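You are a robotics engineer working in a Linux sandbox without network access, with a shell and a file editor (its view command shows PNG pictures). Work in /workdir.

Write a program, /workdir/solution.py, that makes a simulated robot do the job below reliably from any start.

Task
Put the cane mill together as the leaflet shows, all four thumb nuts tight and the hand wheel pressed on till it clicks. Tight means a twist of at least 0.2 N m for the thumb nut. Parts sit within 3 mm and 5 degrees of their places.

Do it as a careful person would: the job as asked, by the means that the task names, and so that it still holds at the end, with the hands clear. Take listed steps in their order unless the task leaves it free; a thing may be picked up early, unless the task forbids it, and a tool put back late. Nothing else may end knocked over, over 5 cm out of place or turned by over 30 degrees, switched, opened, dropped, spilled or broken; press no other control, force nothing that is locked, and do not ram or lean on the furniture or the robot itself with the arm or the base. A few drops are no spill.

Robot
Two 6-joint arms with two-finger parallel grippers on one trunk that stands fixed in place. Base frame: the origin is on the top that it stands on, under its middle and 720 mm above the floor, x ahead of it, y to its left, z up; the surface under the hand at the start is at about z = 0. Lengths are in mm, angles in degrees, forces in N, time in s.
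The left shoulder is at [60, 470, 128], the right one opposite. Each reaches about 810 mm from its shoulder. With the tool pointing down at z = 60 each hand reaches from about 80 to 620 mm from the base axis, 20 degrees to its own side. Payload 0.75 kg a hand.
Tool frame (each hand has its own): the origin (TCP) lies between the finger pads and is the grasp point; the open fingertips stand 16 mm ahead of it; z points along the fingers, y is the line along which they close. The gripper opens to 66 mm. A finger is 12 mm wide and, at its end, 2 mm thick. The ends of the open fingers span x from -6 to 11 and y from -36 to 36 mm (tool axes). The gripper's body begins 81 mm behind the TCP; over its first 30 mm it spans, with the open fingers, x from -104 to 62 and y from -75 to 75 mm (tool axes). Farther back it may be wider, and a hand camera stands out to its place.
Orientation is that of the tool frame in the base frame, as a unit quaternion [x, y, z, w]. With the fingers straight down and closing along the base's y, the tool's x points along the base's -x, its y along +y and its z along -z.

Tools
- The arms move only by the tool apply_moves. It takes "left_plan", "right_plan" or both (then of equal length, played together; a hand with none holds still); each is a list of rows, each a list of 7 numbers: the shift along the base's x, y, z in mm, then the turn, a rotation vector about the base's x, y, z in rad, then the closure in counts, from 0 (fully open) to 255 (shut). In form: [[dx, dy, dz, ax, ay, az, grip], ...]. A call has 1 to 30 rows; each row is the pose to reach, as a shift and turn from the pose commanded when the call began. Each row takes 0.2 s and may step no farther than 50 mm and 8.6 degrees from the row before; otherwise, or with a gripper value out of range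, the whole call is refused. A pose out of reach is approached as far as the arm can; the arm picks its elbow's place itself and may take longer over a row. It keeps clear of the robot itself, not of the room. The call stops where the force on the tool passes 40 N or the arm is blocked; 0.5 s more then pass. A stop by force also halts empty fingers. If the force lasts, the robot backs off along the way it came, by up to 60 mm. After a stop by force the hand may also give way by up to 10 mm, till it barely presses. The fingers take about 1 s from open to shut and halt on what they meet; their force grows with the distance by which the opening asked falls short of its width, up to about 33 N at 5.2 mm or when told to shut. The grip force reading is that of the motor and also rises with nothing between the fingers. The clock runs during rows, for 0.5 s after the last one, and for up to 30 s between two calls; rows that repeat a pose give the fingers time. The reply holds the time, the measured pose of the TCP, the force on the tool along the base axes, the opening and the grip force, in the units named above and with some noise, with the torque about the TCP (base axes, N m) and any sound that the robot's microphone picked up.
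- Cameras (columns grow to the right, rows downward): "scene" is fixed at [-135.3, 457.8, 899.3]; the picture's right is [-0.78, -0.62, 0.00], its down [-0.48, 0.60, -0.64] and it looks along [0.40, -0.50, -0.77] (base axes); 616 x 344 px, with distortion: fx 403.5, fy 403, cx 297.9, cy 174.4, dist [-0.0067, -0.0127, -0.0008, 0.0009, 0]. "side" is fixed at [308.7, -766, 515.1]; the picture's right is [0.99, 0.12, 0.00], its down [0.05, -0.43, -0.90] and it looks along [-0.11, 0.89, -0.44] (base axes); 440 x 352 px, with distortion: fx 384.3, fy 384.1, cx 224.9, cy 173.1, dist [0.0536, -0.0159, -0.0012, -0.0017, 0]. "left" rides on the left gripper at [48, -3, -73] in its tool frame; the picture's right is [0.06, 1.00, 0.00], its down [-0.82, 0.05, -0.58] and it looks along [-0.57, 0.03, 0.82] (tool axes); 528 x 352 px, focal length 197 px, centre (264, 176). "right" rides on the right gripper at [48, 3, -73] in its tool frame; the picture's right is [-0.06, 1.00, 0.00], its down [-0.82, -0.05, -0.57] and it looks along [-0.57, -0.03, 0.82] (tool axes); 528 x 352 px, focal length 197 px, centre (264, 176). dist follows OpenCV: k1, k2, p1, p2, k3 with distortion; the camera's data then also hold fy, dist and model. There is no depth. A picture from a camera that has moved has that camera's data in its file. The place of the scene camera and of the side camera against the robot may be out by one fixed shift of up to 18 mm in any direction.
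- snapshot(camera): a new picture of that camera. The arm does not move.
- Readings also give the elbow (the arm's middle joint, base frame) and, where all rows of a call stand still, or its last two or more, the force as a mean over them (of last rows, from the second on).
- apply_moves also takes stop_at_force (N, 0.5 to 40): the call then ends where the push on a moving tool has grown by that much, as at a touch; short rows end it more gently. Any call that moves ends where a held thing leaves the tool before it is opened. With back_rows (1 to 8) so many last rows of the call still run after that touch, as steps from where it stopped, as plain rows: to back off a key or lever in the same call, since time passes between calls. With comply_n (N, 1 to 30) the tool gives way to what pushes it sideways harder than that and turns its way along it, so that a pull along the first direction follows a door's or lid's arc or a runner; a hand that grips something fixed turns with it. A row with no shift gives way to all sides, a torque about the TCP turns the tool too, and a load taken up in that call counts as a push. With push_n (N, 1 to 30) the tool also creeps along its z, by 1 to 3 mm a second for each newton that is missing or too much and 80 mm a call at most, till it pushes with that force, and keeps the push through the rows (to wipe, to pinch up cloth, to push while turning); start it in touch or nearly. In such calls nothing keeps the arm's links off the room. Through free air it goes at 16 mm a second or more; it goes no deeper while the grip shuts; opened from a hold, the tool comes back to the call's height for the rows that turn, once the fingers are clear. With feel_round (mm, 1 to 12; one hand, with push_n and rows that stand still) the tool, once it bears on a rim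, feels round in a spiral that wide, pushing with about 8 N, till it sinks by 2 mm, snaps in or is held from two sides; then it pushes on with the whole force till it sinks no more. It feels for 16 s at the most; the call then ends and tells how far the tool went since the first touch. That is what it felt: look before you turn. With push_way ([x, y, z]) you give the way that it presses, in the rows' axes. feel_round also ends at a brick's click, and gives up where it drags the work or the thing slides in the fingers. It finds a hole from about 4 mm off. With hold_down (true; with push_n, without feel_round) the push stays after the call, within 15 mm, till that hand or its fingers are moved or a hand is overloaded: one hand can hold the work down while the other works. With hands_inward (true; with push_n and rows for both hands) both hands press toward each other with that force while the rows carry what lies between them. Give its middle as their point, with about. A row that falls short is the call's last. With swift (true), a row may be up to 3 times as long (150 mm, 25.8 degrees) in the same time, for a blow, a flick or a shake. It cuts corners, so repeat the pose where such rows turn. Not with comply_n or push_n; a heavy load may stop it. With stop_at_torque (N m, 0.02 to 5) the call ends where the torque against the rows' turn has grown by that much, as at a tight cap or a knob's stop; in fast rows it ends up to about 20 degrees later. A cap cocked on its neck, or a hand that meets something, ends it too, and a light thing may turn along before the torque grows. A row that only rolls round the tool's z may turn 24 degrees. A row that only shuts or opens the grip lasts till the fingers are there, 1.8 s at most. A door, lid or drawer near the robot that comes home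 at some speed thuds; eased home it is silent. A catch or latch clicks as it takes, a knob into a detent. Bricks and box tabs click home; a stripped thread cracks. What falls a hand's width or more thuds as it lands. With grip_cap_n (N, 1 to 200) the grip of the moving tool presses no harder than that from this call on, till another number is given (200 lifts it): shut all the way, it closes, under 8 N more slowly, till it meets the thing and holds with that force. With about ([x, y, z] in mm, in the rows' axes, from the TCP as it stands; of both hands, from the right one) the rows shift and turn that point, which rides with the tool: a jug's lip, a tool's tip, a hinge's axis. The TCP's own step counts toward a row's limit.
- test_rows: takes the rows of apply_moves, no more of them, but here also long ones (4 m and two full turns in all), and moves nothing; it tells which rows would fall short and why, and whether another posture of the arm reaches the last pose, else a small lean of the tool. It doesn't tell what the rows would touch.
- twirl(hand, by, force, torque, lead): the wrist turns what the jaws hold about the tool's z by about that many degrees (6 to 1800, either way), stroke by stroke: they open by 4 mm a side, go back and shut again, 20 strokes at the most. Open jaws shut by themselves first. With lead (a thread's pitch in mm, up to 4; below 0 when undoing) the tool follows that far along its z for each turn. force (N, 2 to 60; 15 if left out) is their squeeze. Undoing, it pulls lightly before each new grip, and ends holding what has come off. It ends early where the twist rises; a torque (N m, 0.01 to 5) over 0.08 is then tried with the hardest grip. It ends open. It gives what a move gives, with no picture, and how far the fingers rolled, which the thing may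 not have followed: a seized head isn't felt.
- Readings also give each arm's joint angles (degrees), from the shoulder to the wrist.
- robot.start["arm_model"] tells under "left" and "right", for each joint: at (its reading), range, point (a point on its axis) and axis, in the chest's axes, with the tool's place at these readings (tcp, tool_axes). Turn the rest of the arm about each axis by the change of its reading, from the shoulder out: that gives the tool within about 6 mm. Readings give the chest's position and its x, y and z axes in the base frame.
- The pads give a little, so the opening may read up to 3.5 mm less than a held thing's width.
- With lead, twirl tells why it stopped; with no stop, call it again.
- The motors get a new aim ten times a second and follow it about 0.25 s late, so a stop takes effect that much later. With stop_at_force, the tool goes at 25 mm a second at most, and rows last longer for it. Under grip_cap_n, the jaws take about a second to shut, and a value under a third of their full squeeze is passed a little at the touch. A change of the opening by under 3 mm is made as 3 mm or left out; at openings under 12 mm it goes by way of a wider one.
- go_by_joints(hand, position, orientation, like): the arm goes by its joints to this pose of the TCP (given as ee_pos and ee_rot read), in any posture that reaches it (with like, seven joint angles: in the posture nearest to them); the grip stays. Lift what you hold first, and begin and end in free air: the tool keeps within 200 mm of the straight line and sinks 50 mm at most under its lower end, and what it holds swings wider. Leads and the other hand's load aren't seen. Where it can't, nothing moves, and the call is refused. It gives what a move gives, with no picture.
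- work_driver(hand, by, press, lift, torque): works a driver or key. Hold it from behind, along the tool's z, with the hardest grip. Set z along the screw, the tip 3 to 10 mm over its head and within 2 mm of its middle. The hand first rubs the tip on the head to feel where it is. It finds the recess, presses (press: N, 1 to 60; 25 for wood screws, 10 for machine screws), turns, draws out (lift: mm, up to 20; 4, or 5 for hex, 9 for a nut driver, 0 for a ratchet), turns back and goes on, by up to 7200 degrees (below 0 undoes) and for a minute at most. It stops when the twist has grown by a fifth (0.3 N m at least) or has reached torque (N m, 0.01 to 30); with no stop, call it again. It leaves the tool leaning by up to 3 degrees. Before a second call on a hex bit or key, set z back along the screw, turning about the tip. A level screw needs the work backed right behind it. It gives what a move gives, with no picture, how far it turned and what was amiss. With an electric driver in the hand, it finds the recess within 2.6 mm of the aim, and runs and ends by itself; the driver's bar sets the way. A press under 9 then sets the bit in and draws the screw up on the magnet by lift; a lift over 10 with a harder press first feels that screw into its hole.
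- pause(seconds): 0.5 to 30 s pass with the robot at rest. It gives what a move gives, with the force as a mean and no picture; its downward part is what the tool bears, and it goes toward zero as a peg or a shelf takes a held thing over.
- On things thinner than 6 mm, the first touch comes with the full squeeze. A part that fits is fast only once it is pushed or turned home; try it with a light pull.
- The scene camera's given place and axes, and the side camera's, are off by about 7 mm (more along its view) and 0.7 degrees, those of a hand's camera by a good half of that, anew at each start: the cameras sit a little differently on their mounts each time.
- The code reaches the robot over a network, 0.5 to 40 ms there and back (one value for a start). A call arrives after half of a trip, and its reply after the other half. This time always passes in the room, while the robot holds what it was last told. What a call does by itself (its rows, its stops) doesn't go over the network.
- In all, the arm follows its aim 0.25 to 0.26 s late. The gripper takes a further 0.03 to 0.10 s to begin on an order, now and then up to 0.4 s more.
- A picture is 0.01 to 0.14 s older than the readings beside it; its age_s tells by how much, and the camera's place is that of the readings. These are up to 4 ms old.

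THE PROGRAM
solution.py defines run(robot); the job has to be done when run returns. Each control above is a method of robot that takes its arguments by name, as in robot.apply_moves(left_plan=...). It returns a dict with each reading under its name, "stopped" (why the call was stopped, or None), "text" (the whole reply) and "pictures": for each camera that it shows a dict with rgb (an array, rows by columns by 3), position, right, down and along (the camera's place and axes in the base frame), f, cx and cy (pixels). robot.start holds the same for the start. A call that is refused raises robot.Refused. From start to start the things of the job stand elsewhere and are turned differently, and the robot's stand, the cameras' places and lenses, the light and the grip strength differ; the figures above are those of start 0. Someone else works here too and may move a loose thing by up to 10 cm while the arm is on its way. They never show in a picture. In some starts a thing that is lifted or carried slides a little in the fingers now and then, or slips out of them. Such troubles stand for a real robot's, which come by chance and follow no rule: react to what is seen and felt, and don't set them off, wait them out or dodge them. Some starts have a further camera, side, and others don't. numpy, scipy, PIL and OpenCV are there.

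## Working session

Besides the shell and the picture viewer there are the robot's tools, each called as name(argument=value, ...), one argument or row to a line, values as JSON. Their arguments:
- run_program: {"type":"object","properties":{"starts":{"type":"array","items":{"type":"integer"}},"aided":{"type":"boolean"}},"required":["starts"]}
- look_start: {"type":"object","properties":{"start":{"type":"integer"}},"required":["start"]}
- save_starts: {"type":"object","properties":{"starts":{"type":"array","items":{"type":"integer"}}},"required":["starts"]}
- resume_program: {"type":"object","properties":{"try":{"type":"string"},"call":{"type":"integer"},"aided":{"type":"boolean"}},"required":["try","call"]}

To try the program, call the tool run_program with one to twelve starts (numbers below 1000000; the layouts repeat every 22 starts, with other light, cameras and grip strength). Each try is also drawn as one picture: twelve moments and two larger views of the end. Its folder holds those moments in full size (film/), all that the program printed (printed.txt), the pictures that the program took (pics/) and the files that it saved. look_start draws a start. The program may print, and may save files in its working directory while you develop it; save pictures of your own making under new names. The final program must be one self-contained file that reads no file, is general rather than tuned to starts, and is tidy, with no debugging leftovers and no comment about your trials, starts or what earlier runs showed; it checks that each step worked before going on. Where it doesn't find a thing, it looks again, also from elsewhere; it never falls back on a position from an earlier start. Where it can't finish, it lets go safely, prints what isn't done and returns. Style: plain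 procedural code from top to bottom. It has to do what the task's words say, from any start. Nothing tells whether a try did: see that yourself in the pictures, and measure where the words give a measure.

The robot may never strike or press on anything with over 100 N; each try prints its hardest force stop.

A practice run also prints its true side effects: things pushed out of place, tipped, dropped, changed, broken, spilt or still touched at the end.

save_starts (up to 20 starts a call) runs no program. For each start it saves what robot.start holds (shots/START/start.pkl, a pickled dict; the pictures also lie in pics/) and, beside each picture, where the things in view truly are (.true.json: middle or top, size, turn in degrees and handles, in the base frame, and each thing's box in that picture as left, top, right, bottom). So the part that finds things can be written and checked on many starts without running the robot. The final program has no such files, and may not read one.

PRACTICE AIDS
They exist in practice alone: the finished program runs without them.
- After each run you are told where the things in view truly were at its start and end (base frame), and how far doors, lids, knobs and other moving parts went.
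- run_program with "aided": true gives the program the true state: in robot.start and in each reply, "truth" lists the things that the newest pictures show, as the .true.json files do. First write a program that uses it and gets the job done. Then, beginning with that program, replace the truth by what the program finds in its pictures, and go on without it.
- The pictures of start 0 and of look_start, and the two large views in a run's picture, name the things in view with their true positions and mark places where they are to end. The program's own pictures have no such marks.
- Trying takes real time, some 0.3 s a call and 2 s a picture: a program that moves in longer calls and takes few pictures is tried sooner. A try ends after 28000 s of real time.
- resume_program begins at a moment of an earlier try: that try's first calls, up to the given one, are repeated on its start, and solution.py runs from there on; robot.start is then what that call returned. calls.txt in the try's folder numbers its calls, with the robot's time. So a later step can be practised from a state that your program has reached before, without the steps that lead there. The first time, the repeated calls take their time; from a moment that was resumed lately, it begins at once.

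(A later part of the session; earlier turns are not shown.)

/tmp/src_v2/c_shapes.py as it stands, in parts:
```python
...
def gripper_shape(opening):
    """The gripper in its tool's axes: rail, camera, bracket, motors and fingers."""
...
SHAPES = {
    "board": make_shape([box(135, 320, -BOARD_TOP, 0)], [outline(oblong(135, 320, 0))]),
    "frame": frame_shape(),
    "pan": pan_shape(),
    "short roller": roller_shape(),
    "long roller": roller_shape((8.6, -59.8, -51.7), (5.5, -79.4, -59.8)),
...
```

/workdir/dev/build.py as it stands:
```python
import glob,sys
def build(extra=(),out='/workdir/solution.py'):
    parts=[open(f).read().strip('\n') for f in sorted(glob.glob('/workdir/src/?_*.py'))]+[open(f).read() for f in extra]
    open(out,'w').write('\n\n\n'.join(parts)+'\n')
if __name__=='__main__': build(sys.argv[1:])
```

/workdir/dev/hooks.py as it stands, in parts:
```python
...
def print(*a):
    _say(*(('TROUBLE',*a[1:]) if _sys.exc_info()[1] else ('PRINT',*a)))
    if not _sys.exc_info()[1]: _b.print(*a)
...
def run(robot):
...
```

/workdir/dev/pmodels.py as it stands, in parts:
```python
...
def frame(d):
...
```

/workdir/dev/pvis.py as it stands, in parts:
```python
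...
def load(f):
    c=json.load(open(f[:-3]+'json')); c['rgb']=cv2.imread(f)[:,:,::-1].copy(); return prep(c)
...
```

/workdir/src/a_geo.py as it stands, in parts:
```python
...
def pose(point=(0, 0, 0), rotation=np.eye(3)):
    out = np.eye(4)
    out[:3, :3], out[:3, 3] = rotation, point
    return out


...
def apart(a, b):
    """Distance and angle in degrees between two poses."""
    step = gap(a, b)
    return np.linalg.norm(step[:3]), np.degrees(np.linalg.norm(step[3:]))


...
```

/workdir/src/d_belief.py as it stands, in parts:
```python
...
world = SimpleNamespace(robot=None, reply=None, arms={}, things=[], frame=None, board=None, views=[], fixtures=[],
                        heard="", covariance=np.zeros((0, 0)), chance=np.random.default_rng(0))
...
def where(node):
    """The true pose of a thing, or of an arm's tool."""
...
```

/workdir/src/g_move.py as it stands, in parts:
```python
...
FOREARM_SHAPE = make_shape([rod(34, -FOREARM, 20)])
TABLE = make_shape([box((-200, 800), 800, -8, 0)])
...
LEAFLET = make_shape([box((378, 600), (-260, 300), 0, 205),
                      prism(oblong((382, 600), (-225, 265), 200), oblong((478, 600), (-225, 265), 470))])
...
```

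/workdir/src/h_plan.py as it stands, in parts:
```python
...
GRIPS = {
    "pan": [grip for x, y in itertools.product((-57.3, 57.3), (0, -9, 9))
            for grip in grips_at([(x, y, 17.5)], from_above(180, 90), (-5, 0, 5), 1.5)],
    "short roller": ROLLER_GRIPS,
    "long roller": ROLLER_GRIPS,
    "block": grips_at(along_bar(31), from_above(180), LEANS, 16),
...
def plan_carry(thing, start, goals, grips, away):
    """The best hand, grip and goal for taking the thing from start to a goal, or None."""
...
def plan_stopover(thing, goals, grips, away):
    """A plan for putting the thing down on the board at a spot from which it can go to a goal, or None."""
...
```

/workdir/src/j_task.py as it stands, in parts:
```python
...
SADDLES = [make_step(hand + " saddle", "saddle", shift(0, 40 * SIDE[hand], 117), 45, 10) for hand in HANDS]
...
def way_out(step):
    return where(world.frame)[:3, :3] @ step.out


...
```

```bash
cd /workdir; cat src/k_*.py src/l_*.py; cat dev/t9.py; cat dev/hooks.py
```

```text
# ---------------------------------------------------------------- the thumb nuts

NUT_OPENING, NUT_GRIP_HEIGHT, TIGHT = 39.0, 18.5, 0.2


def spindle(arm):
    return np.degrees(joints_now(arm)[5])


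def over_nut(arm, step, angle, height=0.0):
    """The tool's pose upright on the nut's axis, with the last joint at that angle."""
    z = np.clip(on_frame(step.thing)[2, 3], COVER_TOP, STUD_TOP) + NUT_GRIP_HEIGHT + height
    tool = where(world.frame) @ shift(*step.seat[:2, 3], z) @ DOWN
    return tool @ spin(Z, angle - np.degrees(joints_at(arm, tool)[5]))


def plan_strokes(step):
    """The hand that best turns the nut, and the widest span of its last joint that has room."""
    arm = min(world.arms.values(), key=lambda arm: strain_along(arm, over_nut(arm, step, 0), 30 * Z))
    others, spans = obstacles(but=step.thing), [[]]
    for angle in range(-150, 151, 10):
        if np.isfinite(crowding(arm, over_nut(arm, step, angle), 10 * Z, NUT_OPENING, others)):
            spans[-1].append(angle)
        else:
            spans.append([])
    span = max(spans, key=len)
    need(len(span) > 6, "there is no room to turn the nut")
    return arm, span[0], span[-1]


def grip_nut(arm, step, angle):
    """Turns the open fingers to that angle, centres them on the nut and shuts them."""
    roll(arm, angle - spindle(arm))
    loosen(step.thing, spread([0.5, 0.5, 1.0], 1))
    look(arm, step.thing)
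    home_in(arm, over_nut(arm, step, spindle(arm)), 2.0, 2.0, tries=6)
    set_opening(arm, 0)
    need(22 < arm.opening < 28, "the fingers missed the nut")


def twist(arm, steps, enough=np.inf):
    """Turns on in small steps until the wrist bears enough torque. Tells how much it bore, with its own friction."""
    torques = [0.0, 0.0]
    while len(torques) < 2 + steps and min(torques[-2:]) < enough:
        roll(arm, 3)
        torques.append(-np.dot(world.reply[arm.hand + "_moment"], arm.reading[:3, 2]))
    return np.convolve(torques, [0.5, 0.5]).max()


def tighten(step):
    """Runs the nut down stroke by stroke, then nips it up and measures the twist that it takes."""
    arm, first, last = plan_strokes(step)
    use(arm)
    set_opening(arm, NUT_OPENING)
    travel(arm, over_nut(arm, step, first, 35))
    aim_afresh(arm)
    friction = twist(arm, 4)
    confirm(arm, step.thing)
    home_in(arm, over_nut(arm, step, spindle(arm), 14), 2.5, 2.0, tries=4)
    torque, seated = 0.0, on_frame(step.thing)[2, 3] < COVER_TOP + 2.5
    for count in range(6 + 5400 // (last - first)):
        grip_nut(arm, step, first + (count % 3 * 7 if seated else 0))
        torque = twist(arm, 7, friction + TIGHT + 0.06) - friction if seated else 0.0
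        if torque < 0.07:
            angle, low = spindle(arm), on_frame(step.thing)[2, 3] < COVER_TOP + 3.5
            seated = not roll(arm, last - angle, PITCH * (last - angle) / 360, 11 if low else 20, stop_at_torque=0.15)
            step.thing.local = shift(0, 0, -PITCH * (spindle(arm) - angle) / 360) @ step.thing.local
        set_opening(arm, NUT_OPENING)
        if torque > TIGHT + 0.02:
            break
    retreat(arm, 35 * Z)
    look(arm, step.thing)
    need(torque > TIGHT + 0.02, "the nut doesn't get tight")
    need(on_frame(step.thing)[2, 3] < COVER_TOP + 3.5, "the nut binds before it is down")


# ---------------------------------------------------------------- the hand wheel

GEAR_FACE, ROLLER_PLAY = 62.4, 2.9


def back_roller(arm):
    """Sets the shut fingertips against the gear at the long roller's far end."""
    def behind(distance, angle):
        end = on_frame(LONG_ROLLER.thing)[1, 3] + GEAR_FACE
        return where(world.frame) @ shift(0, end + distance, 117) @ spin(X, 90) @ spin(Z, angle) @ shift(-PINCH[0], 0, -16)

    away, others = -45 * way_out(WHEEL), obstacles(arm)
    angle = min(range(0, 360, 15), key=lambda angle: strain_along(arm, behind(13, angle), away * [1, 1, 0])
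                + crowding(arm, behind(13, angle), away, 0, others))
    set_opening(arm, 40)
    travel(arm, behind(50, angle))
    look(arm, LONG_ROLLER.thing)
    set_opening(arm, 0)
    home_in(arm, behind(15, angle), 3, tries=4)
    home_in(arm, behind(2, angle), 3, tries=4)


def clicked():
    """Whether the wheel was heard to snap home, and not to pop off since."""
    return max(world.heard.rfind("snap"), world.heard.rfind("click")) > world.heard.rfind("pop")


def squeeze_wheel(step):
    """Slides the wheel onto the long roller and squeezes it ever harder between the two hands until it clicks."""
    arm, other = sorted(world.arms.values(), key=lambda arm: arm is not step.arm)
    enter(step)
    back_roller(other)
    inward, backing = as_read(arm, -way_out(step)), as_read(other, way_out(step))
    call("apply_moves", **{hand + "_plan": [[0, 0, 0, 0, 0, 0, 255]] * 8 for hand in HANDS}, push_n=6, hands_inward=True)
    for force in np.minimum(np.arange(10, 46, 2), 35):
        if not clicked():
            bear((arm, force * inward), (other, force * backing))
    for force in (12, 4, 0):
        bear((arm, force * inward), (other, force * backing))
    retreat(other, -45 * way_out(step))
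    need(clicked(), "the wheel doesn't click home")


def centre_roller(step):
    """Pulls the wheel lightly until its roller meets the stop, and pushes it from there to the middle of its play."""
    arm, inward = step.arm, as_read(step.arm, -way_out(step))
    for force in (6, 10, 10, 10, 10):
        bear((arm, -force * inward))
    step.thing.local = pose((ROLLER_PLAY - misfit(step)[0]) * way_out(step) @ where(arm)[:3, :3]) @ step.thing.local
    for _ in range(20):
        pushing = -force_on(arm) @ inward
        if misfit(step)[0] > 0.6 and pushing < 16:
            bear((arm, max(pushing + 2.5, 2) * inward))
    for _ in range(3):
        bear((arm, 0))
    LONG_ROLLER.thing.local = LONG_ROLLER.seat


def fit_wheel(step):
    """Presses the wheel on, or takes hold of it again where it is on, and leaves it and its roller in their places."""
    if step.thing and step.thing.parent is world.frame:
        grasp(step.thing, step, ABOVE, way_out(step))
    elif not (step.thing and step.thing.parent):
        fetch(step)
        world.heard = ""
    if not clicked():
        squeeze_wheel(step)
    centre_roller(step)
    let_go(step.thing, world.frame, on_frame(step.thing), spread([0.6, 2, 0.6], 1.5), 50 * way_out(step))
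    look_over(where(step.thing)[:3, 3], 2)
    need(clicked() and abs(misfit(step)[0]) < 2, "the wheel doesn't sit right")
# ---------------------------------------------------------------- the job

STACK = [PAN, SHORT_ROLLER, *BLOCKS, LONG_ROLLER, *SADDLES, COVER]
JOB = ([(fit, step) for step in STACK] + [(action, step) for step in NUTS for action in (fit, tighten)]
       + [(tighten, step) for step in NUTS] + [(fit_wheel, WHEEL)])


def attempt(action, *arguments, **options):
    """Tells whether the action went through, and prints the trouble if it didn't."""
    try:
        action(*arguments, **options)
        return True
    except (RuntimeError, ValueError, world.robot.Refused) as trouble:
        print("Trouble:", str(trouble).split(";")[0])
        return False


def draw_back(step):
    """Gets the hands clear of the work; a part that isn't fast yet comes along."""
    for arm in world.arms.values():
        if apart(where(arm), rest_pose(arm))[0] > 40:
            aim_afresh(arm)
            if not held_by(arm):
                set_opening(arm, min(arm.opening + 12, 66))
                retreat(arm, -45 * where(arm)[:3, 2] if abs(where(arm)[2, 2]) < 0.4 else 45 * Z)
            elif misfit(step)[1] < 15 and misfit(step)[0] < step.entry + 10 and not (step is WHEEL and clicked()):
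                retreat(arm, (step.entry + 16 - misfit(step)[0]) * way_out(step))


def recover(step):
    """Draws back, and finds what has gone missing."""
    draw_back(step)
    for thing in [thing for thing in world.things if thing.lost]:
        if not (thing is step.thing and found_on_way_in(step)):
            find_again(thing)


def carry_out(action, step):
    return attempt(action, step) or any(attempt(recover, step) and attempt(action, step) for _ in range(7))


def let_go_safely(step):
    """Puts a part that is still held back where it was taken, or else down where it is."""
    attempt(draw_back, step)
    thing = step.thing
    if thing and is_arm(thing.parent) and not (step is WHEEL and clicked()):
        if not attempt(set_down, thing, thing.home) and is_arm(thing.parent):
            attempt(glide, thing.parent, shift(0, 0, -where(thing)[2, 3]) @ where(thing.parent), stop_at_force=12)
    if thing and is_arm(thing.parent):
        attempt(let_go, thing, None, where(thing), spread(5, 5), -45 * where(thing.parent)[:3, 2])


def assemble():
    while JOB and carry_out(*JOB[0]):
        JOB.pop(0)
    if JOB:
        let_go_safely(JOB[0][1])


def unfold():
    """Takes the hands up and back from wherever they begin, and parks them."""
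    for arm in world.arms.values():
        x, y, z = arm.reading[:3, 3]
        glide(arm, pose([min(x, 240), y, max(z, 250)], arm.reading[:3, :3]), 25)
    for arm in world.arms.values():
        park(arm)
        aim_afresh(arm)


def run(robot):
    world.robot, world.reply = robot, robot.start
    for hand in HANDS:
        add_arm(hand, robot.start)
    if any(attempt(unfold) for _ in range(3)) and any(attempt(survey) for _ in range(3)):
        assemble()
    for arm in world.arms.values():
        attempt(park, arm)
    undone = [step.name for _, step in JOB] or [step.name for step in STACK if not sits(step)]
    print("Not done: " + ", ".join(dict.fromkeys(undone)) if undone else "The mill is put together.")
from lib import *
def clear(arm,tool,away,op,others):
    return np.min([rooms(arm_bodies(arm,joints_at(arm,pose(s*away)@tool),op),others,12) for s in (0,.2,.5,1)])
for f in sys.argv[1:]:
    vars(world).update(pickle.load(open(sorted(glob.glob(f'/workdir/runs/{f}/cp*.pkl'),key=lambda n:int(n.split('cp')[-1][:-4]))[0],'rb'))[0]); line=[]
    for t in world.things: t.shape=SHAPES[t.kind]
    for step in (PAN,SHORT_ROLLER,*BLOCKS,LONG_ROLLER,*SADDLES,COVER,*NUTS,WHEEL):
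        t0=time.time(); frame=where(world.frame); goals=[frame@pose(step.drop*step.out)@s for s in step.seats]; away=(step.entry+15-step.drop)*way_out(step)
        thing=step.thing=min((t for t in world.things if t.kind==step.kind and not t.parent),key=lambda t:apart(where(t),goals[0])[0]); tag=''
        p=plan_carry(thing,where(thing),goals,GRIPS[step.kind],away)
        if p is None:
            s=plan_stopover(thing,goals,GRIPS[step.kind],away); tag='S'
            if s: thing.local=s.goal; p=plan_carry(thing,where(thing),goals,GRIPS[step.kind],away); tag+=f'{s.cost:.0f}>'
        if p:
            o=obstacles(but=thing)
            tag+=f'{p.arm.hand[0]}{p.cost:.0f}/{clear(p.arm,where(thing)@p.grip.at,50*Z,p.grip.width+20,o):.0f},{clear(p.arm,p.goal@p.grip.at,away,p.grip.width+6,o):.0f}'
            if step.kind=='pan' or step is SHORT_ROLLER: T=inverse(frame)@p.goal@p.grip.at; tag+=f'{T[:2,3].round()}{np.degrees(T[:2,2]).round()}'.replace('.','')
        else: tag+='NONE'
        thing.parent=world.frame; thing.local=step.seat if step.kind!='nut' else shift(*step.seat[:2,3],COVER_TOP)
        if step.kind=='nut':
            a,f0,f1=plan_strokes(step); tag+=f'({f1-f0})'
        dt=time.time()-t0; line.append(f'{step.kind[:2]}:{tag}'+(f'[{dt:.0f}s]' if dt>3 else ''))
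    print(f,' '.join(line))
import pickle as _pickle, time as _time, sys as _sys, os as _os
np.set_printoptions(precision=1, suppress=True, linewidth=200)
_N=[0]; _T0=_time.time(); _OUT=open('trace.txt','w'); _LOOKS=open('looks.pkl','wb')
import builtins as _b
def _say(*a): _b.print(f'{_N[0]:4d} {_time.time()-_T0:4.0f}s',*a,file=_OUT,flush=True)
def _rel(t):
    T=inverse(where(world.frame))@where(t)
    if t.kind in('nut','wheel') or 'roller' in t.kind: return f'{T[:3,3]} ax{np.degrees(T[:3,2])}'
    return f'{T[:3,3]} t{np.degrees(T[:2,2])} y{(np.degrees(np.arctan2(T[1,0],T[0,0]))+90)%180-90:.1f}'
def _held():
    return ' '.join(f'{t.kind[:2]}{_rel(t)}' for t in world.things if is_arm(t.parent))
class _Log:
    def __init__(s,robot): s._r=robot; s.start=robot.start; s.Refused=robot.Refused
    def __getattr__(s,name):
        def call(**kw):
            r=getattr(s._r,name)(**kw)
            if name!='test_rows': _N[0]+=1
            s.last=r; return r
        return call
_KEYS=('clock','left','right','chest','stops so far')
_take=take_readings; _cur=[None]
def take_readings(r):
    _take(r); name,kw=_cur[0]; hs=[h for h in HANDS if h+'_plan' in kw or kw.get('hand')==h]
    opts={k:v for k,v in kw.items() if not k.endswith('_plan') and k not in('push_way','position','like','orientation','hand')}
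    notes=[l for l in r['text'].split('\n') if (not l.startswith(_KEYS) or 'reach' in l) and l!=r['stopped']]
    st=(r['stopped'] or '').split(';')[0].replace('the force on the tool changed by as much as was asked','TOUCH').replace('the torque grew by the amount asked','grew').replace(' (the readings are from after the stop)','').replace('stopped in ','')
    for h in hs or HANDS[:1]:
        rows=kw.get(h+'_plan',[[0]*7]); a=world.arms[h]
        _say('   ',name[:5] if name!='apply_moves' else '',h[0],len(rows),np.array(rows[-1][:3],float),'F',np.round(r[h+'_wrist_force']).astype(int),'w',a.opening,' '.join(f'{k[:7]}={v}' for k,v in opts.items()),_held() or where(a)[:3,3],'!' if (st and 'grew' not in st) or notes else '',st,' | '.join(notes))
_call=call
def call(name,**kw):
    _cur[0]=(name,kw); return _call(name,**kw)
_look=look
def look(arm,*a,**k):
    v=_look(arm,*a,**k)
    _pickle.dump((_N[0],arm.hand,v.at,v.focal,v.centre,[(t.kind,where(t),t.seen) for t in world.things],where(arm),arm.opening,cv2.imencode('.png',v.rgb)[1]),_LOOKS); _LOOKS.flush()
    _say('LOOK',arm.hand[0],' '.join(f"{t.kind[:2]}{'+' if t.seen else '-'}{t.match.quality*100:.0f}{'*' if t.parent is arm else ''}" for t in world.things if t.seen is not None),_held())
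    return v
def _wrap(name,show=lambda r,a:''):
    if name not in globals(): return
    f=globals()[name]
    def g(*a,**k):
        t=_time.time(); r=f(*a,**k); _say(name.upper(),f'{_time.time()-t:.1f}s',show(r,a)); return r
    globals()[name]=g
def _plan(p,a): return p and f"{p.arm.hand} cost {p.cost:.1f} grip {p.grip.cost:.1f} z{(p.goal@p.grip.at)[:3,2]*57.3} goal {p.goal[:3,3]}"
_wrap('plan_stopover',_plan)
_wrap('search',lambda r,a:f'{a[0]} '+(f'{r.quality:.2f} {r.at[:3,3]} {r.at[:3,2]}' if r else 'none'))
_wrap('pick_up',lambda r,a:f'{r} {a[0].kind} {_plan(a[1],0)} slip {gap(inverse(a[1].grip.at),a[0].local)*[1,1,1,57.3,57.3,57.3]}')
_wrap('let_go',lambda r,a:f'{a[0].kind} {a[0].seen} {_rel(a[0])} frame {where(world.frame)[:3,3]}')
_wrap('twist',lambda r,a:'%.2f'%r)
_wrap('plan_strokes',lambda r,a:f'{r[0].hand} {r[1:]}')
_wrap('found_on_way_in',lambda r,a:f'{r} {_rel(a[0].thing)}')
_wrap('find_again',lambda r,a:f'{a[0].kind} {where(a[0])[:3,3]} {_rel(a[0])}')
_ALL=[PAN,SHORT_ROLLER,*BLOCKS,LONG_ROLLER,*SADDLES,COVER,*NUTS,WHEEL]; _NJOB=len(JOB)
def _checkpoint():
    keep={k:v for k,v in vars(world).items() if k not in('robot','views','reply')}
    for t in world.things: t.match=None
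    _pickle.dump((keep,[{k:v for k,v in vars(s).items() if k in('thing','seat','arm','grip','clicked')} for s in _ALL],_N[0],_NJOB-len(JOB)),open(f'cp{_N[0]}.pkl','wb'))
_carry_out=carry_out
def carry_out(action,step):
    _checkpoint(); _say('STEP',action.__name__,step.name)
    if globals().get('_STOP')==step.name: raise SystemExit
    r=_carry_out(action,step)
    if action.__name__!='fit' and step.thing: _say('DONE',_rel(step.thing))
    return r
_recover=recover
def print(*a):
    _say(*(('TROUBLE',*a[1:]) if _sys.exc_info()[1] else ('PRINT',*a)))
    if not _sys.exc_info()[1]: _b.print(*a)
_run=run
def run(robot):
    robot=_Log(robot)
    try:
        if globals().get('_RESUME'):
            _cands=[_pickle.load(open(f,'rb')) for f in _RESUME]
            keep,steps,_N[0],*done=min(_cands,key=lambda c:sum(np.linalg.norm(c[0]['arms'][h].reading[:3,3]-robot.start[h+'_ee_pos']) for h in HANDS)); vars(world).update(keep); world.robot=robot; world.reply=robot.start
            for s,t in zip(_ALL,steps): vars(s).update(t if done else {'thing':t})
            del JOB[:done[0] if done else sum(t is not None for t in steps)]
            for t in world.things: t.shape=SHAPES[t.kind]; t.lost=False
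            for a in world.arms.values():
                if not hasattr(a,'aimed'): aim_afresh(a)
            assemble()
            for a in world.arms.values(): park(a)
        else: _run(robot)
        _checkpoint()
    except SystemExit: pass
    except Exception:
        import traceback; e=_sys.exc_info(); _say('ERROR',repr(e[1]),[f'{f.name}:{f.lineno}' for f in traceback.extract_tb(e[2]) if f.name!='g'])
    _say('END')
```

```bash
cd /workdir; cat src/e_*.py src/f_*.py
```

```text
# ---------------------------------------------------------------- matching shapes with pictures

def make_view(arm, picture):
    rgb = np.asarray(picture["rgb"])
    lab = cv2.cvtColor(cv2.GaussianBlur(rgb.astype("f4"), (0, 0), 0.6) / 255, cv2.COLOR_RGB2Lab)
    weighted = lab * np.float32([1.0, 1.3, 1.3])
    view = SimpleNamespace(arm=arm, joints=joints_now(arm), at=where(arm) @ arm.mount,
                           focal=picture["f"], size=np.array(rgb.shape[1::-1]),
                           centre=np.array([picture["cx"], picture["cy"]]) - 0.5, rgb=rgb,
                           dx=cv2.Scharr(weighted, -1, 1, 0, scale=1 / 32),
                           dy=cv2.Scharr(weighted, -1, 0, 1, scale=1 / 32),
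                           colours=colour_maps(lab), fingers=np.zeros(rgb.shape[:2], bool))
    view.edge_maps = edge_maps(view)
    return view


def colour_maps(lab):
    """For each material, how much each pixel looks like it. The wood in the picture sets the scale."""
    light = lab[..., 0]
    red, yellow = lab[..., 1] / (light + 16), lab[..., 2] / (light + 16)
    wood = yellow[(yellow > 0.15) & (yellow < 0.45) & (red > -0.05) & (red < 0.2) & (light > 40)]
    yellow = yellow / (np.median(wood) if len(wood) > 500 else 0.28)
    grey, glare = abs(red) < 0.09, 0.5 * (light > 96)
    maps = {"green": red < -0.17, "red": red > 0.27, "brass": np.maximum((yellow > 1.5) & (abs(red) < 0.25), glare),
            "steel": grey & (yellow < 0.5) & (light > 22),
            "nylon": (grey & (light > 45)) * np.interp(yellow, [0.45, 0.6, 0.8, 0.9], [1, 0.4, 0.4, 0])}
    return {colour: values.astype("f2") for colour, values in maps.items()}


def silhouette(view, pieces, at):
    """The pixels that these convex pieces cover, and a few more around them."""
    mask = np.zeros(view.size[::-1], "u1")
    for points in pieces:
        points = place(at, points[place(inverse(view.at) @ at, points)[:, 2] > 4])
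        if len(points):
            cv2.fillConvexPoly(mask, cv2.convexHull(project(view, points).round().astype("i4")), 1)
    return cv2.dilate(mask, np.ones((7, 7))) > 0


def edge_maps(view):
    """For eight directions, how near each pixel is to an edge across that direction."""
    maps = []
    for angle in np.arange(8) * np.pi / 8:
        cos, sin = np.float32(np.cos(angle)), np.float32(np.sin(angle))
        across = np.linalg.norm(cos * view.dx + sin * view.dy, axis=2)
        along = np.linalg.norm(cos * view.dy - sin * view.dx, axis=2)
        edge = np.maximum(across - 1.5 * along, 0) ** 2
        edge = cv2.GaussianBlur(cv2.dilate(edge / (edge + 9), np.ones((3, 3))), (0, 0), 1.6)
        maps.append(edge - 0.7 * cv2.blur(edge, (31, 31)))
    return np.array(maps, "f2")


def project(view, points):
    seen = place(inverse(view.at), points)
    return seen[..., :2] / np.maximum(seen[..., 2:], 1) * view.focal + view.centre


def pixel_of(view, pixels):
    """Row and column indices for pixels, kept within the picture."""
    pixels = np.clip(pixels, 0, view.size - 1).round().astype(int)
    return pixels[..., 1], pixels[..., 0]


def edge_score(view, pixels, normals):
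    """For each set of pixels, how well it lies on edges with these normals."""
    directions = np.round(np.arctan2(normals[:, 1], normals[:, 0]) * 8 / np.pi).astype(int) % 8
    return view.edge_maps[(directions, *pixel_of(view, pixels))].mean(axis=-1, dtype="f4")


def in_sight(view, points, blinds):
    """Which points are in the picture and behind neither the fingers nor one of the (shape, pose) blinds."""
    pixels = project(view, points)
    free = ((pixels > 3) & (pixels < view.size - 4)).all(axis=1) & ~view.fingers[pixel_of(view, pixels)]
    free &= (points - view.at[:3, 3]) @ view.at[:3, 2] > 15
    for shape, at in blinds:
        if free.any():
            free[free] = ~shadowed(shape, at, view.at[:3, 3], points[free])
    return free


def edges_in_sight(view, shape, at, blinds):
    """The shape's visible edge points, in its own axes, and their edges' normals in the picture."""
    points, tangents, radii = shape.edges[:, :3], shape.edges[:, 3:6], shape.edges[:, 6:]
    sight = place(inverse(at), view.at[:3, 3]) - points
    square = sight - tangents * (sight * tangents).sum(axis=1, keepdims=True)
    sine = np.minimum(abs(radii) / (np.linalg.norm(square, axis=1, keepdims=True) + 1e-9), 1)
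    points = points + radii * np.sqrt(1 - sine ** 2) * np.cross(tangents, unit(square)) + abs(radii) * sine * unit(square)
    keep = in_sight(view, place(at, points), [(shape, at)] + blinds) & (abs((unit(sight) * tangents).sum(axis=1)) < 0.96)
    keep[keep] = ~shadowed(shape, at, view.at[:3, 3], place(at, points[keep] + 9 * unit(sight[keep])), 0.4)
    run = unit(project(view, place(at, points[keep] + tangents[keep])) - project(view, place(at, points[keep])))
    return points[keep], run[:, ::-1] * [-1, 1]


def slopes(view, at, points, normals):
    """How far each point moves along its normal in the picture, for a step of the pose."""
    seen = place(inverse(view.at) @ at, points)
    pull = np.column_stack([normals, -(normals * seen[:, :2]).sum(axis=1) / seen[:, 2]]) * view.focal / seen[:, 2:]
    pull = pull @ view.at[:3, :3].T
    return np.hstack([pull, np.cross(points @ at[:3, :3].T, pull)])


def edges_across(view, pixels, normals, reach):
    """Offsets and strengths of the picture's edges along each normal."""
    offsets, runs = np.arange(-reach, reach + 0.1, 0.5), normals[:, ::-1] * [1, -1]
    spots = (pixels[:, None] + offsets[:, None] * normals[:, None]).astype("f4")
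    dx, dy = [sum(cv2.remap(image, spots + np.float32(side * runs[:, None]), None, cv2.INTER_LINEAR)
                  for side in (-1, 0, 1)) / 3 for image in (view.dx, view.dy)]
    across = np.linalg.norm(dx * normals[:, None, :1] + dy * normals[:, None, 1:], axis=2)
    along = np.linalg.norm(dx * runs[:, None, :1] + dy * runs[:, None, 1:], axis=2)
    before, here, after = across[:, :-2], across[:, 1:-1], across[:, 2:]
    peak = (here > before) & (here >= after) & (along[:, 1:-1] < 0.6 * here)
    offsets = offsets[1:-1] + peak * 0.25 * (before - after) / np.minimum(before - 2 * here + after, -1e-6)
    return offsets, peak * here ** 2 / (here ** 2 + 2.0 ** 2) * (1 + here / 40)


def refine(view, shape, at, blinds, expected, covariance, blur):
    """Draws the shape onto the nearest edges, from a blur of that many pixels down to a sharp match."""
    prior = np.linalg.inv(covariance)
    for width in (blur, 1.0):
        points, normals = edges_in_sight(view, shape, at, blinds)
        if len(points) < 10:
            return SimpleNamespace(at=at, count=0, quality=0.0, merit=0.0)
        pixels = project(view, place(at, points))
        offsets, strengths = edges_across(view, pixels, normals, np.ceil(2.5 * width))
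        for sigma in np.geomspace(width, max(0.7, width / 3), 7):
            misses = offsets - ((project(view, place(at, points)) - pixels) * normals).sum(axis=1, keepdims=True)
            shares = strengths * np.exp(-0.5 * (misses / sigma) ** 2)
            support = shares.sum(axis=1)
            misses, trust = (shares * misses).sum(axis=1) / (support + 1e-9), support / (support + 0.25)
            slope = slopes(view, at, points, normals)
            weighted = slope.T * trust / max(sigma, 0.7) ** 2 * 40 / (40 + 0.3 * len(points))
            weight, pull = weighted @ slope, weighted @ misses
            at = nudge(at, np.linalg.solve(weight + prior, 1.4 * pull + prior @ gap(at, expected)))
    strayed = gap(expected, at)
    unbiased = nudge(at, np.linalg.solve(weight + 1e-3 * prior, prior @ strayed))
    return SimpleNamespace(at=at, unbiased=unbiased, weight=weight, count=len(points), quality=trust.mean(),
                           merit=(trust - 0.3).sum() - 0.3 * strayed @ prior @ strayed)


def match_shape(view, shape, expected, covariance, blinds):
    """The best match of a shape that is near the expected pose, as near as the covariance tells."""
    points, normals = edges_in_sight(view, shape, expected, blinds)
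    if len(points) < 10:
        return SimpleNamespace(at=expected, count=0, quality=0.0, merit=0.0)
    slope = slopes(view, expected, points, normals)
    doubt = np.sqrt(((slope @ covariance) * slope).sum(axis=1).mean())
    starts = [expected]
    if doubt > 1.5:
        some = slice(None, None, 1 + len(points) // 200)
        steps = world.chance.multivariate_normal(np.zeros(6), 1.5 * covariance, int(min(40 * doubt ** 2, 4000)))
        moved = (points[some] @ expected[:3, :3].T) @ turn(steps[:, 3:]).transpose(0, 2, 1)
        pixels = project(view, moved + (expected[:3, 3] + steps[:, :3])[:, None])
        scores = edge_score(view, pixels, normals[some])
        for _ in range(2 if doubt < 4 else 5):
            best = scores.argmax()
            starts.append(nudge(expected, steps[best]))
            scores[np.linalg.norm(pixels - pixels[best], axis=2).mean(axis=1) < 3] = -1
    blur = np.clip(doubt, 1.2, 3.0)
    return max((refine(view, shape, at, blinds, expected, covariance, blur) for at in starts), key=lambda m: m.merit)
# ---------------------------------------------------------------- looking and searching

RESTS = {kind: [np.eye(4)] for kind in COLOURS}
RESTS["short roller"] = RESTS["long roller"] = [spin(X, -90)]
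YAWS = {"nut": [0], "wheel": range(0, 360, 12), "short roller": range(0, 360, 6), "long roller": range(0, 360, 6)}


def blinds_for(node, arm):
    """All that may hide the node from the arm's camera, as (shape, pose) pairs."""
    others = [other for other in world.arms.values() if other is not arm]
    return ([(thing.shape, where(thing)) for thing in world.things if thing is not node and thing is not world.board]
            + [(gripper_shape(round(other.opening)), where(other)) for other in others])


def colour_share(view, kind, at, blinds):
    """How much of what shows of a thing at that pose has the thing's colour."""
    points = place(at, SHAPES[kind].core)
    points = points[in_sight(view, points, blinds)]
    if kind not in COLOURS or len(points) < 5:
        return 1.0
    return view.colours[COLOURS[kind]][pixel_of(view, project(view, points))].mean(dtype="f4")


def match_known(view, arm, node, shape, blinds):
    effect = sway_seen(arm, node)
    return match_shape(view, shape, where(node), effect @ world.covariance @ effect.T + spread(0.3, 0.1), blinds)


def sight(view, arm, thing):
    """The match of a thing in the view; its seen is None where too little shows to tell."""
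    blinds = blinds_for(thing, arm)
    match = match_known(view, arm, thing, thing.shape, blinds)
    match.seen = None
    if match.count >= min(18 if thing.parent is arm else 40, 0.35 * len(thing.shape.edges)):
        coloured = thing.parent is arm or colour_share(view, thing.kind, match.at, blinds) > 0.25
        match.seen = bool(match.quality > (0.64 if not coloured else 0.36 if "roller" in thing.kind else 0.48))
    return match


def sight_shifted(view, arm, thing):
    """As sight, for a thing that may have slid a little; what is known of it is loosened only if that helps."""
    match, before = sight(view, arm, thing), (thing.local, world.covariance.copy())
    if match.seen is not None and match.quality < 0.62:
        if thing.parent is arm:
            square_in_grip(thing, 6.0, 12.0)
        else:
            loosen(thing, resting_doubt(thing.kind, 7, 5))
        wider = sight(view, arm, thing)
        if wider.seen and wider.quality > match.quality + 0.07:
            return wider
        thing.local, world.covariance = before
    return match


def look(arm, *watched):
    """Takes a picture and brings the places of all things in it up to date.

    The frame, what is held and the watched things are also sought round their places.
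    Afterwards each thing's seen is True, False if it isn't where it should be, or None if it can't be told.
    """
    view = make_view(arm, world.robot.snapshot(camera=arm.hand)["pictures"][arm.hand])
    if arm.opening > 60:
        match = match_known(view, arm, arm, finger_outline(arm.opening), [])
        if match.quality > 0.55:
            fuse(arm, arm, match)
    view.at = where(arm) @ arm.mount
    fingers = finger_solids(arm.opening, -1) + finger_solids(arm.opening, 1)
    view.fingers = silhouette(view, [points for _, points in fingers], where(arm))
    for thing in world.things:
        thing.seen = None
        if thing.kind not in ("frame", "board") and apart(view.at, where(thing))[0] > 380:
            continue
        if thing.parent is arm:
            square_in_grip(thing, 2.0, 3.0)
        may_slide = thing.parent is arm or any(thing is other for other in (world.frame, *watched))
        match = thing.match = (sight_shifted if may_slide else sight)(view, arm, thing)
        thing.seen = match.seen
        if thing.seen:
            match.weight *= 0.08 if "roller" in thing.kind else 1.0
            fuse(arm, thing, match)
            view.at = where(arm) @ arm.mount
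    world.views = world.views[-11:] + [view]
    return view


def floor_under(points):
    """The height of the table, the board or the frame's base under each point."""
    heights = np.zeros(len(points)) if world.board else np.full(len(points), BOARD_TOP)
    for thing, top in ((world.board, BOARD_TOP), (world.frame, BOARD_TOP + BASE_TOP)):
        if thing:
            heights[(abs(place(inverse(where(thing)), points)[:, :2]) < thing.shape.high[:2]).all(axis=1)] = top
    return heights


def painted(views, maps, points):
    """The mean of the views' maps where they show the points."""
    total, weights = 0.0, 1e-6
    for view, values in zip(views, maps):
        pixels = project(view, points)
        index = pixel_of(view, pixels)
        weight = ((pixels > 0) & (pixels < view.size - 1)).all(axis=-1) & ~view.fingers[index]
        weight = weight / ((points - view.at[:3, 3]) ** 2).sum(axis=-1)
        total, weights = total + weight * values[index], weights + weight
    return total / weights


def best_views(views, shape, at, blinds):
    """The views that show a shape at that pose, the nearest and most complete first."""
    shown = [in_sight(view, place(at, shape.core), blinds).mean() for view in views]
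    order = np.argsort([-share ** 2 / apart(view.at, at)[0] for share, view in zip(shown, views)])
    return [views[index] for index in order if shown[index] > 0.3]


def colour_patches(kind, views, maps, most):
    """Patches of floor, as arrays of spots, over which the views show the colour of this kind."""
    grid = np.stack(np.meshgrid(np.arange(30, 420, 3.0), np.arange(-420, 420, 3.0), [0.0]), axis=-1)[:, :, 0]
    spots, radius = grid.reshape(-1, 3), SHAPES[kind].radius
    spots[:, 2] = floor_under(spots)
    blobs = painted(views, [values ** 2 for values in maps], grid + (40 if kind == "block" else 15) * Z)
    for foot, size in ((SHOULDER["left"], 135), (SHOULDER["right"], 135), (np.zeros(3), 60)):
        blobs[np.linalg.norm((grid - foot)[..., :2], axis=-1) < size] = 0
    blobs = cv2.GaussianBlur(blobs, (0, 0), min(radius / 9, 8)).ravel()
    least, patches = max(0.5, 1.8 * blobs.max()) / most, []
    while blobs.max() > least and len(patches) < most:
        distances = np.linalg.norm((spots - spots[blobs.argmax()])[:, :2], axis=1)
        patches.append(spots[distances < 0.45 * radius + 10])
        blobs[distances < 0.6 * radius + 10] = 0
    return patches


def likely_poses(kind, views, known, blinds, most):
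    """Resting poses at which a thing of this kind would cover its colour and lie on edges, the best first."""
    shape, colour = SHAPES[kind], COLOURS[kind]
    maps = [view.colours[colour].copy() for view in views]
    for (view, values), thing in itertools.product(zip(views, maps), known):
        if COLOURS.get(thing.kind) == colour or {COLOURS.get(thing.kind), colour} == {"steel", "nylon"}:
            values[silhouette(view, thing.shape.pieces, where(thing))] = 0
    found = []
    for spots, rest in itertools.product(colour_patches(kind, views, maps, most), RESTS[kind]):
        middle, lying = np.median(spots, axis=0), shift(0, 0, -place(rest, shape.skin)[:, 2].min()) @ rest
        near = best_views(views, shape, pose(middle) @ lying, blinds)[:2]
        for yaw in YAWS.get(kind, range(-90, 90, 6)) if near else ():
            at, scores = spin(Z, yaw) @ lying, 0.0
            for view in near:
                points, normals = edges_in_sight(view, shape, pose(middle) @ at, [])
                some = slice(None, None, 1 + len(points) // 90)
                if len(points) >= 10:
                    pixels = project(view, spots[:, None] + place(at, points[some]))
                    scores = scores + edge_score(view, pixels, normals[some]) / len(near)
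            top = np.argsort(-scores * np.ones(len(spots)))[:8]
            shares = painted(views, maps, spots[top, None] + place(at, shape.core)).mean(axis=1)
            found += [(np.broadcast_to(scores, len(spots))[index] * min(share, 0.5), pose(spots[index]) @ at)
                      for index, share in zip(top, shares) if share > 0.2]
    chosen = []
    for _, at in sorted(found, key=lambda pair: -pair[0])[:300]:
        if all(np.linalg.norm(place(at, shape.core) - place(other, shape.core), axis=1).mean() > 9 for other in chosen):
            chosen.append(at)
    return chosen[:most]


def search(kind, views, known, most=6, doubt=spread([3, 3, 2], [1, 1, 5])):
    """The best place for a thing of this kind that none of the known things takes, or None."""
    shape, blinds = SHAPES[kind], [(thing.shape, where(thing)) for thing in known if thing.kind != "board"]
    best = None
    for at in likely_poses(kind, views, known, blinds, most):
        covariance, matches = doubt, []
        for view in best_views(views, shape, at, blinds)[:3]:
            match = match_shape(view, shape, at, covariance + spread(1.0, 0.3), blinds)
            if match.count:
                matches.append(match)
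                at, covariance = match.at, np.linalg.inv(np.linalg.inv(covariance) + 0.05 * match.weight)
        if matches and all(room_between((shape, shift(0, 0, 3) @ at), blind, 0.0) > -1.9 for blind in blinds):
            quality = np.average([match.quality for match in matches], weights=[match.count for match in matches])
            if quality > (0.42 if "roller" in kind else 0.52) and (best is None or quality > best.quality):
                best = SimpleNamespace(at=at, quality=quality, match=matches[0])
    return best


def settled(kind, at):
    """The pose laid flat, in the nearest way that this kind of thing rests."""
    ups = [rest[2, :3] for rest in RESTS[kind]]
    up = Z - at[2, 2] * at[:3, 2] if "roller" in kind else at[:3, :3] @ max(ups, key=lambda up: up @ at[2, :3])
    at = nudge(at, np.r_[0, 0, 0, np.cross(unit(up), Z)])
    if "roller" not in kind:
        at[2, 3] += floor_under(at[None, :3, 3])[0] - place(at, SHAPES[kind].skin)[:, 2].min()
    return at


def resting_doubt(kind, mm, degrees):
    return spread([mm, mm, 1.5], [1.0, 1.0, degrees]) if "roller" in kind else spread([mm, mm, 0.2], [0.1, 0.1, degrees])
```

```bash
cd /workdir; cat dev/lib.py; cat dev/mk.sh; for r in 038_start14 038_start16 038_start19; do ls runs/$r | tr '\n' ' '; echo; grep -n "FIND_AGAIN\|TROUBLE\|STOPOVER" runs/$r/trace.txt | head -8 | cut -c1-220; done; ls runs/038_start14/../ | head -3; ls shots | tr '\n' ' '
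```

```text
import glob,os,sys,pickle,json,time
os.environ.setdefault('OPENBLAS_NUM_THREADS','1')
for _f in sorted(glob.glob('/workdir/src/?_*.py')): exec(compile(open(_f).read(),_f,'exec'))
np.set_printoptions(precision=2,suppress=True,linewidth=170)
def rlog(run):
    out=[]
    with open(f'/workdir/{run}/log.pkl','rb') as f:
        while True:
            try: out.append(pickle.load(f))
            except Exception: return out
def reset():
    world.arms={};world.things=[];world.frame=None;world.covariance=np.zeros((0,0))
def draw(view,items,sc=2,blinds=(),crop=None):
    im=cv2.resize(view.rgb[:,:,::-1],None,fx=sc,fy=sc,interpolation=cv2.INTER_CUBIC)
    for i,(s,T) in enumerate(items):
        if not len(s.edges): continue
        P,_=edges_in_sight(view,s,T,[b for j,b in enumerate(items) if j!=i]+list(blinds))
        for p in project(view,place(T,P)):
            cv2.circle(im,(int(round(((p[0]+.5)*sc-.5)*4)),int(round(((p[1]+.5)*sc-.5)*4))),4,(255,0,255),-1,cv2.LINE_AA,2)
    return im[::-1,::-1].copy()
def mont(ims,cols,out='/tmp/m.png'):
    H=max(i.shape[0] for i in ims);W=max(i.shape[1] for i in ims)
    ims=[np.pad(i,((0,H-i.shape[0]),(0,W-i.shape[1]),(0,0))) for i in ims]
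    while len(ims)%cols: ims.append(ims[0]*0)
    cv2.imwrite(out,np.vstack([np.hstack(ims[i:i+cols]) for i in range(0,len(ims),cols)]))
LIE=spin(X,-90)
LAY=[('frame',shift(45,0,0)),('board',shift(0,0,0)),('wheel',shift(-65,-255,0)),('cover',shift(78,-255,0)),('pan',shift(76,160,0)),('block',shift(80,290,0)),('block',shift(80,235,0)),('saddle',shift(75,-152,0)),('saddle',shift(-60,-152,0)),
     ('long roller',shift(-35.5,234.5,23.5)@LIE),('short roller',shift(-109.5,222,23.5)@LIE)]+[('nut',shift(-97,y,0)) for y in(90,30,-30,-90)]
def board_truth(s):
    for f in glob.glob(f'/workdir/shots/{s%22}/pics/*.true.json'):
        for t in json.load(open(f))['things']:
            if t['name']=='cane mill board': return shift(*t['centre'][:2],12)@spin(Z,t['yaw']+90)
#!/bin/bash
# usage: mk.sh [checkpoint|-] [stop step]
cd /workdir; : > /tmp/opts.py
[ -n "$1" ] && [ "$1" != - ] && echo "_RESUME=['/workdir/runs/'+f for f in '$1'.split(',')]" >> /tmp/opts.py
[ -n "$2" ] && echo "_STOP='$2'" >> /tmp/opts.py
python3 dev/build.py dev/hooks.py /tmp/opts.py $3 && python3 -m py_compile solution.py && rm -rf __pycache__
[ "$1" == - ] && python3 dev/smoke.py 2>&1 | tail -4
calls.txt cp107.pkl cp143.pkl cp175.pkl cp209.pkl cp262.pkl cp33.pkl cp71.pkl film film.png looks.pkl pics printed.txt solution.py trace.txt 
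240: 209  553s PLAN_STOPOVER 107.7s right cost 15.5 grip 2.0 z[ -1.3  23.3 -52.3] goal [ 247.  -153.7   11.9]
248: 216  570s TROUBLE the saddle isn't seen where it should be
263: 228  594s FIND_AGAIN 22.5s saddle [260.2 -93.9  12. ] [ -18.6 -121.3    0.1] t[-0.   0.1] y-3.4
264: 228  707s PLAN_STOPOVER 112.8s None
265: 228  707s TROUBLE no hand can take the saddle
271: 233  772s PLAN_STOPOVER 56.5s None
272: 233  772s TROUBLE no hand can take the saddle
278: 238  819s PLAN_STOPOVER 39.9s None
calls.txt cp114.pkl cp171.pkl cp205.pkl cp236.pkl cp287.pkl cp33.pkl cp70.pkl film film.png looks.pkl pics printed.txt solution.py trace.txt 
147: 125  361s TROUBLE the block slipped out of the fingers
163: 138  381s FIND_AGAIN 18.5s block [294.6 264.5  12. ] [ 35.9 239.1  -0.6] t[0.  0.1] y4.6
271: 236  570s PLAN_STOPOVER 77.2s right cost 12.0 grip 0.1 z[ -0.2  -8.  -56.7] goal [ 212.7 -172.6   12. ]
280: 244  586s TROUBLE the saddle isn't seen where it should be
294: 255  611s FIND_AGAIN 23.1s saddle [230.3 -91.6  12. ] [ -19.7 -118.8    0.2] t[0.  0.2] y-2.9
295: 255  700s PLAN_STOPOVER 89.6s None
296: 255  700s TROUBLE no hand can take the saddle
302: 260  759s PLAN_STOPOVER 52.4s None
calls.txt cp105.pkl cp170.pkl cp203.pkl cp234.pkl cp276.pkl cp309.pkl cp33.pkl cp338.pkl cp365.pkl cp454.pkl cp482.pkl cp557.pkl cp586.pkl cp662.pkl cp69.pkl cp718.pkl film film.png looks.pkl pics printed.txt solution.py trace.txt 
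127: 105  391s PLAN_STOPOVER 35.7s left cost 5.5 grip 0.0 z[  0.   -0.  -57.3] goal [230.  166.9  12. ]
738: 671 1053s TROUBLE the nut isn't seen where it should be
754: 684 1063s FIND_AGAIN 8.1s nut [141.    8.3  12. ] [-115.2   16.1   -0.2] ax[-0.2  0.  57.3]
755: 684 1090s PLAN_STOPOVER 27.2s None
756: 684 1090s TROUBLE no hand can take the nut
762: 689 1126s PLAN_STOPOVER 29.3s None
763: 689 1126s TROUBLE no hand can take the nut
769: 694 1158s PLAN_STOPOVER 25.8s None
002_start1
003_start0
004_start0
0 1 10 11 12 13 14 16 17 18 19 2 3 4 5 6 7 9 
```

```bash
cd /workdir/dev; cat > t12.py <<'EOF'
from lib import *
import cProfile,pstats
vars(world).update(pickle.load(open('/workdir/runs/038_start14/cp209.pkl','rb'))[0])
for t in world.things: t.shape=SHAPES[t.kind]
for k,g in GRIPS.items(): print(k,len(g),len(SHAPES[k].skin),SHAPES[k].faces.shape)
print(len(gripper_shape(36).skin),gripper_shape(36).faces.shape,len(FOREARM_SHAPE.skin),len(TABLE.skin),len(LEAFLET.skin),len(SHAPES['board'].skin))
step=SADDLES[0]; frame=where(world.frame); goals=[frame@pose(step.drop*step.out)@s for s in step.seats]; away=(step.entry+15-step.drop)*way_out(step)
thing=min((t for t in world.things if t.kind==step.kind and not t.parent),key=lambda t:apart(where(t),goals[0])[0])
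print(where(thing)[:3,3],frame[:3,3])
cProfile.run('p=plan_carry(thing,where(thing),goals,GRIPS[step.kind],away); s=plan_stopover(thing,goals,GRIPS[step.kind],away)','/tmp/prof')
pstats.Stats('/tmp/prof').sort_stats('cumtime').print_stats(14)
print(p,s and s.cost)
st=pickle.load(open('/workdir/shots/0/start.pkl','rb'))
print([ (j['range']) for j in st['arm_model']['right']['joints']] if 'joints' in st['arm_model']['right'] else st['arm_model']['right'])
for s in (0,1,2,3,4,5,6,7,9,10,11,12,13,14,16,17,18,19):
    d={}
    for f in glob.glob(f'/workdir/shots/{s}/pics/*.true.json'):
        for t in json.load(open(f))['things']: d[t['name']]=t
    print(s,[(n,t.get('centre'),t.get('size'),t.get('yaw')) for n,t in d.items() if 'leaf' in n or 'board' in n])
EOF
python3 t12.py 2>&1 | cut -c1-260
```

```text
pan 36 188 (5, 6, 4)
short roller 2240 428 (4, 14, 4)
long roller 2240 512 (6, 14, 4)
block 90 92 (1, 6, 4)
saddle 90 104 (1, 6, 4)
cover 108 232 (2, 14, 4)
nut 162 104 (2, 14, 4)
wheel 20 801 (25, 14, 4)
1259 (12, 8, 4) 600 1300 1628 596
[ 310.69 -122.43   12.2 ] [272.06  28.31  12.22]
Sat Dec 26 04:42:14 2026    /tmp/prof

         7825443 function calls (7824548 primitive calls) in 30.154 seconds

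   Ordered by: cumulative time
   List reduced from 196 to 14 due to restriction <14>

   ncalls  tottime  percall  cumtime  percall filename:lineno(function)
        1    0.000    0.000   30.153   30.153 {built-in method builtins.exec}
        1    0.000    0.000   30.153   30.153 <string>:1(<module>)
        1    0.017    0.017   30.149   30.149 /workdir/src/h_plan.py:84(plan_stopover)
       33    0.093    0.003   29.195    0.885 /workdir/src/h_plan.py:64(plan_carry)
     1887    0.011    0.000   28.970    0.015 /workdir/src/h_plan.py:50(crowding)
     1887    0.124    0.000   28.948    0.015 /workdir/src/h_plan.py:44(clearances)
     8332    0.885    0.000   24.398    0.003 /workdir/src/g_move.py:32(rooms)
   113749    6.372    0.000   21.611    0.000 /workdir/src/c_shapes.py:194(room_between)
   416291    5.536    0.000    5.688    0.000 /workdir/src/a_geo.py:44(place)
   383154    4.834    0.000    4.834    0.000 {method 'reduce' of 'numpy.ufunc' objects}
   227498    0.199    0.000    4.327    0.000 {method 'all' of 'numpy.ndarray' objects}
   252566    1.390    0.000    2.829    0.000 /workdir/src/a_geo.py:40(inverse)
     7828    0.267    0.000    2.738    0.000 /workdir/src/d_belief.py:87(joints_at)


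None 15.52570919448544
{'at': [62.72, 37.51, 0.0, 25.25, -0.02, 117.88, 62.16], 'range': [[-175.0, 175.0], [-104.0, 70.0], [0.0, 0.0], [2.0, 178.0], [-175.0, 175.0], [-105.0, 126.0], [-175.0, 175.0]], 'point': [[60.0, -470.0, -48.0], [60.0, -470.0, 0.0], [60.0, -470.0, 0.0], [165.4,
0 [('cane mill leaflet', [497.0, 23.0, 333.0], [420.0, 193.0, 265.0], -88.0), ('cane mill board', [222.0, 0.0, 12.0], [640.0, 270.0, 23.0], -94.0)]
1 [('cane mill leaflet', [502.0, -3.0, 333.0], [420.0, 193.0, 265.0], -93.0), ('cane mill board', [209.0, -6.0, 12.0], [640.0, 270.0, 23.0], -88.0)]
2 [('cane mill leaflet', [510.0, 26.0, 333.0], [420.0, 193.0, 265.0], -90.0), ('cane mill board', [220.0, 28.0, 12.0], [640.0, 270.0, 23.0], -93.0)]
3 [('cane mill leaflet', [511.0, 37.0, 333.0], [420.0, 193.0, 265.0], -90.0), ('cane mill board', [215.0, 6.0, 12.0], [640.0, 270.0, 23.0], -86.0)]
4 [('cane mill leaflet', [496.0, 18.0, 333.0], [420.0, 193.0, 265.0], -90.0), ('cane mill board', [214.0, -31.0, 12.0], [640.0, 270.0, 23.0], -89.0)]
5 [('cane mill leaflet', [500.0, 12.0, 333.0], [420.0, 193.0, 265.0], -88.0), ('cane mill board', [210.0, 31.0, 12.0], [640.0, 270.0, 23.0], -89.0)]
6 [('cane mill leaflet', [501.0, 20.0, 333.0], [420.0, 193.0, 265.0], -93.0), ('cane mill board', [214.0, 11.0, 12.0], [640.0, 270.0, 23.0], -89.0)]
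7 [('cane mill leaflet', [499.0, 24.0, 333.0], [420.0, 193.0, 265.0], -87.0), ('cane mill board', [222.0, -32.0, 12.0], [640.0, 270.0, 23.0], -90.0)]
9 [('cane mill leaflet', [492.0, 31.0, 333.0], [420.0, 193.0, 265.0], -91.0), ('cane mill board', [217.0, -16.0, 12.0], [640.0, 270.0, 23.0], -86.0)]
10 [('cane mill leaflet', [510.0, 16.0, 333.0], [420.0, 193.0, 265.0], -89.0), ('cane mill board', [223.0, 27.0, 12.0], [640.0, 270.0, 23.0], -88.0)]
11 [('cane mill leaflet', [493.0, 27.0, 333.0], [420.0, 193.0, 265.0], -90.0)]
12 [('cane mill leaflet', [495.0, -6.0, 333.0], [420.0, 193.0, 265.0], -90.0), ('cane mill board', [214.0, 23.0, 12.0], [640.0, 270.0, 23.0], -92.0)]
13 [('cane mill leaflet', [487.0, 44.0, 333.0], [420.0, 193.0, 265.0], -90.0), ('cane mill board', [230.0, -21.0, 12.0], [640.0, 270.0, 23.0], -86.0)]
14 [('cane mill leaflet', [499.0, 39.0, 333.0], [420.0, 193.0, 265.0], -90.0), ('cane mill board', [227.0, 24.0, 12.0], [640.0, 270.0, 23.0], -87.0)]
16 [('cane mill leaflet', [493.0, 6.0, 333.0], [420.0, 193.0, 265.0], -92.0), ('cane mill board', [207.0, 28.0, 12.0], [640.0, 270.0, 23.0], -92.0)]
17 [('cane mill leaflet', [495.0, 14.0, 333.0], [420.0, 193.0, 265.0], -88.0), ('cane mill board', [211.0, 47.0, 12.0], [640.0, 270.0, 23.0], -90.0)]
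18 [('cane mill leaflet', [502.0, 15.0, 333.0], [420.0, 193.0, 265.0], -87.0), ('cane mill board', [224.0, -31.0, 12.0], [640.0, 270.0, 23.0], -88.0)]
19 [('cane mill leaflet', [511.0, 28.0, 333.0], [420.0, 193.0, 265.0], -90.0), ('cane mill board', [210.0, -10.0, 12.0], [640.0, 270.0, 23.0], -93.0)]
```

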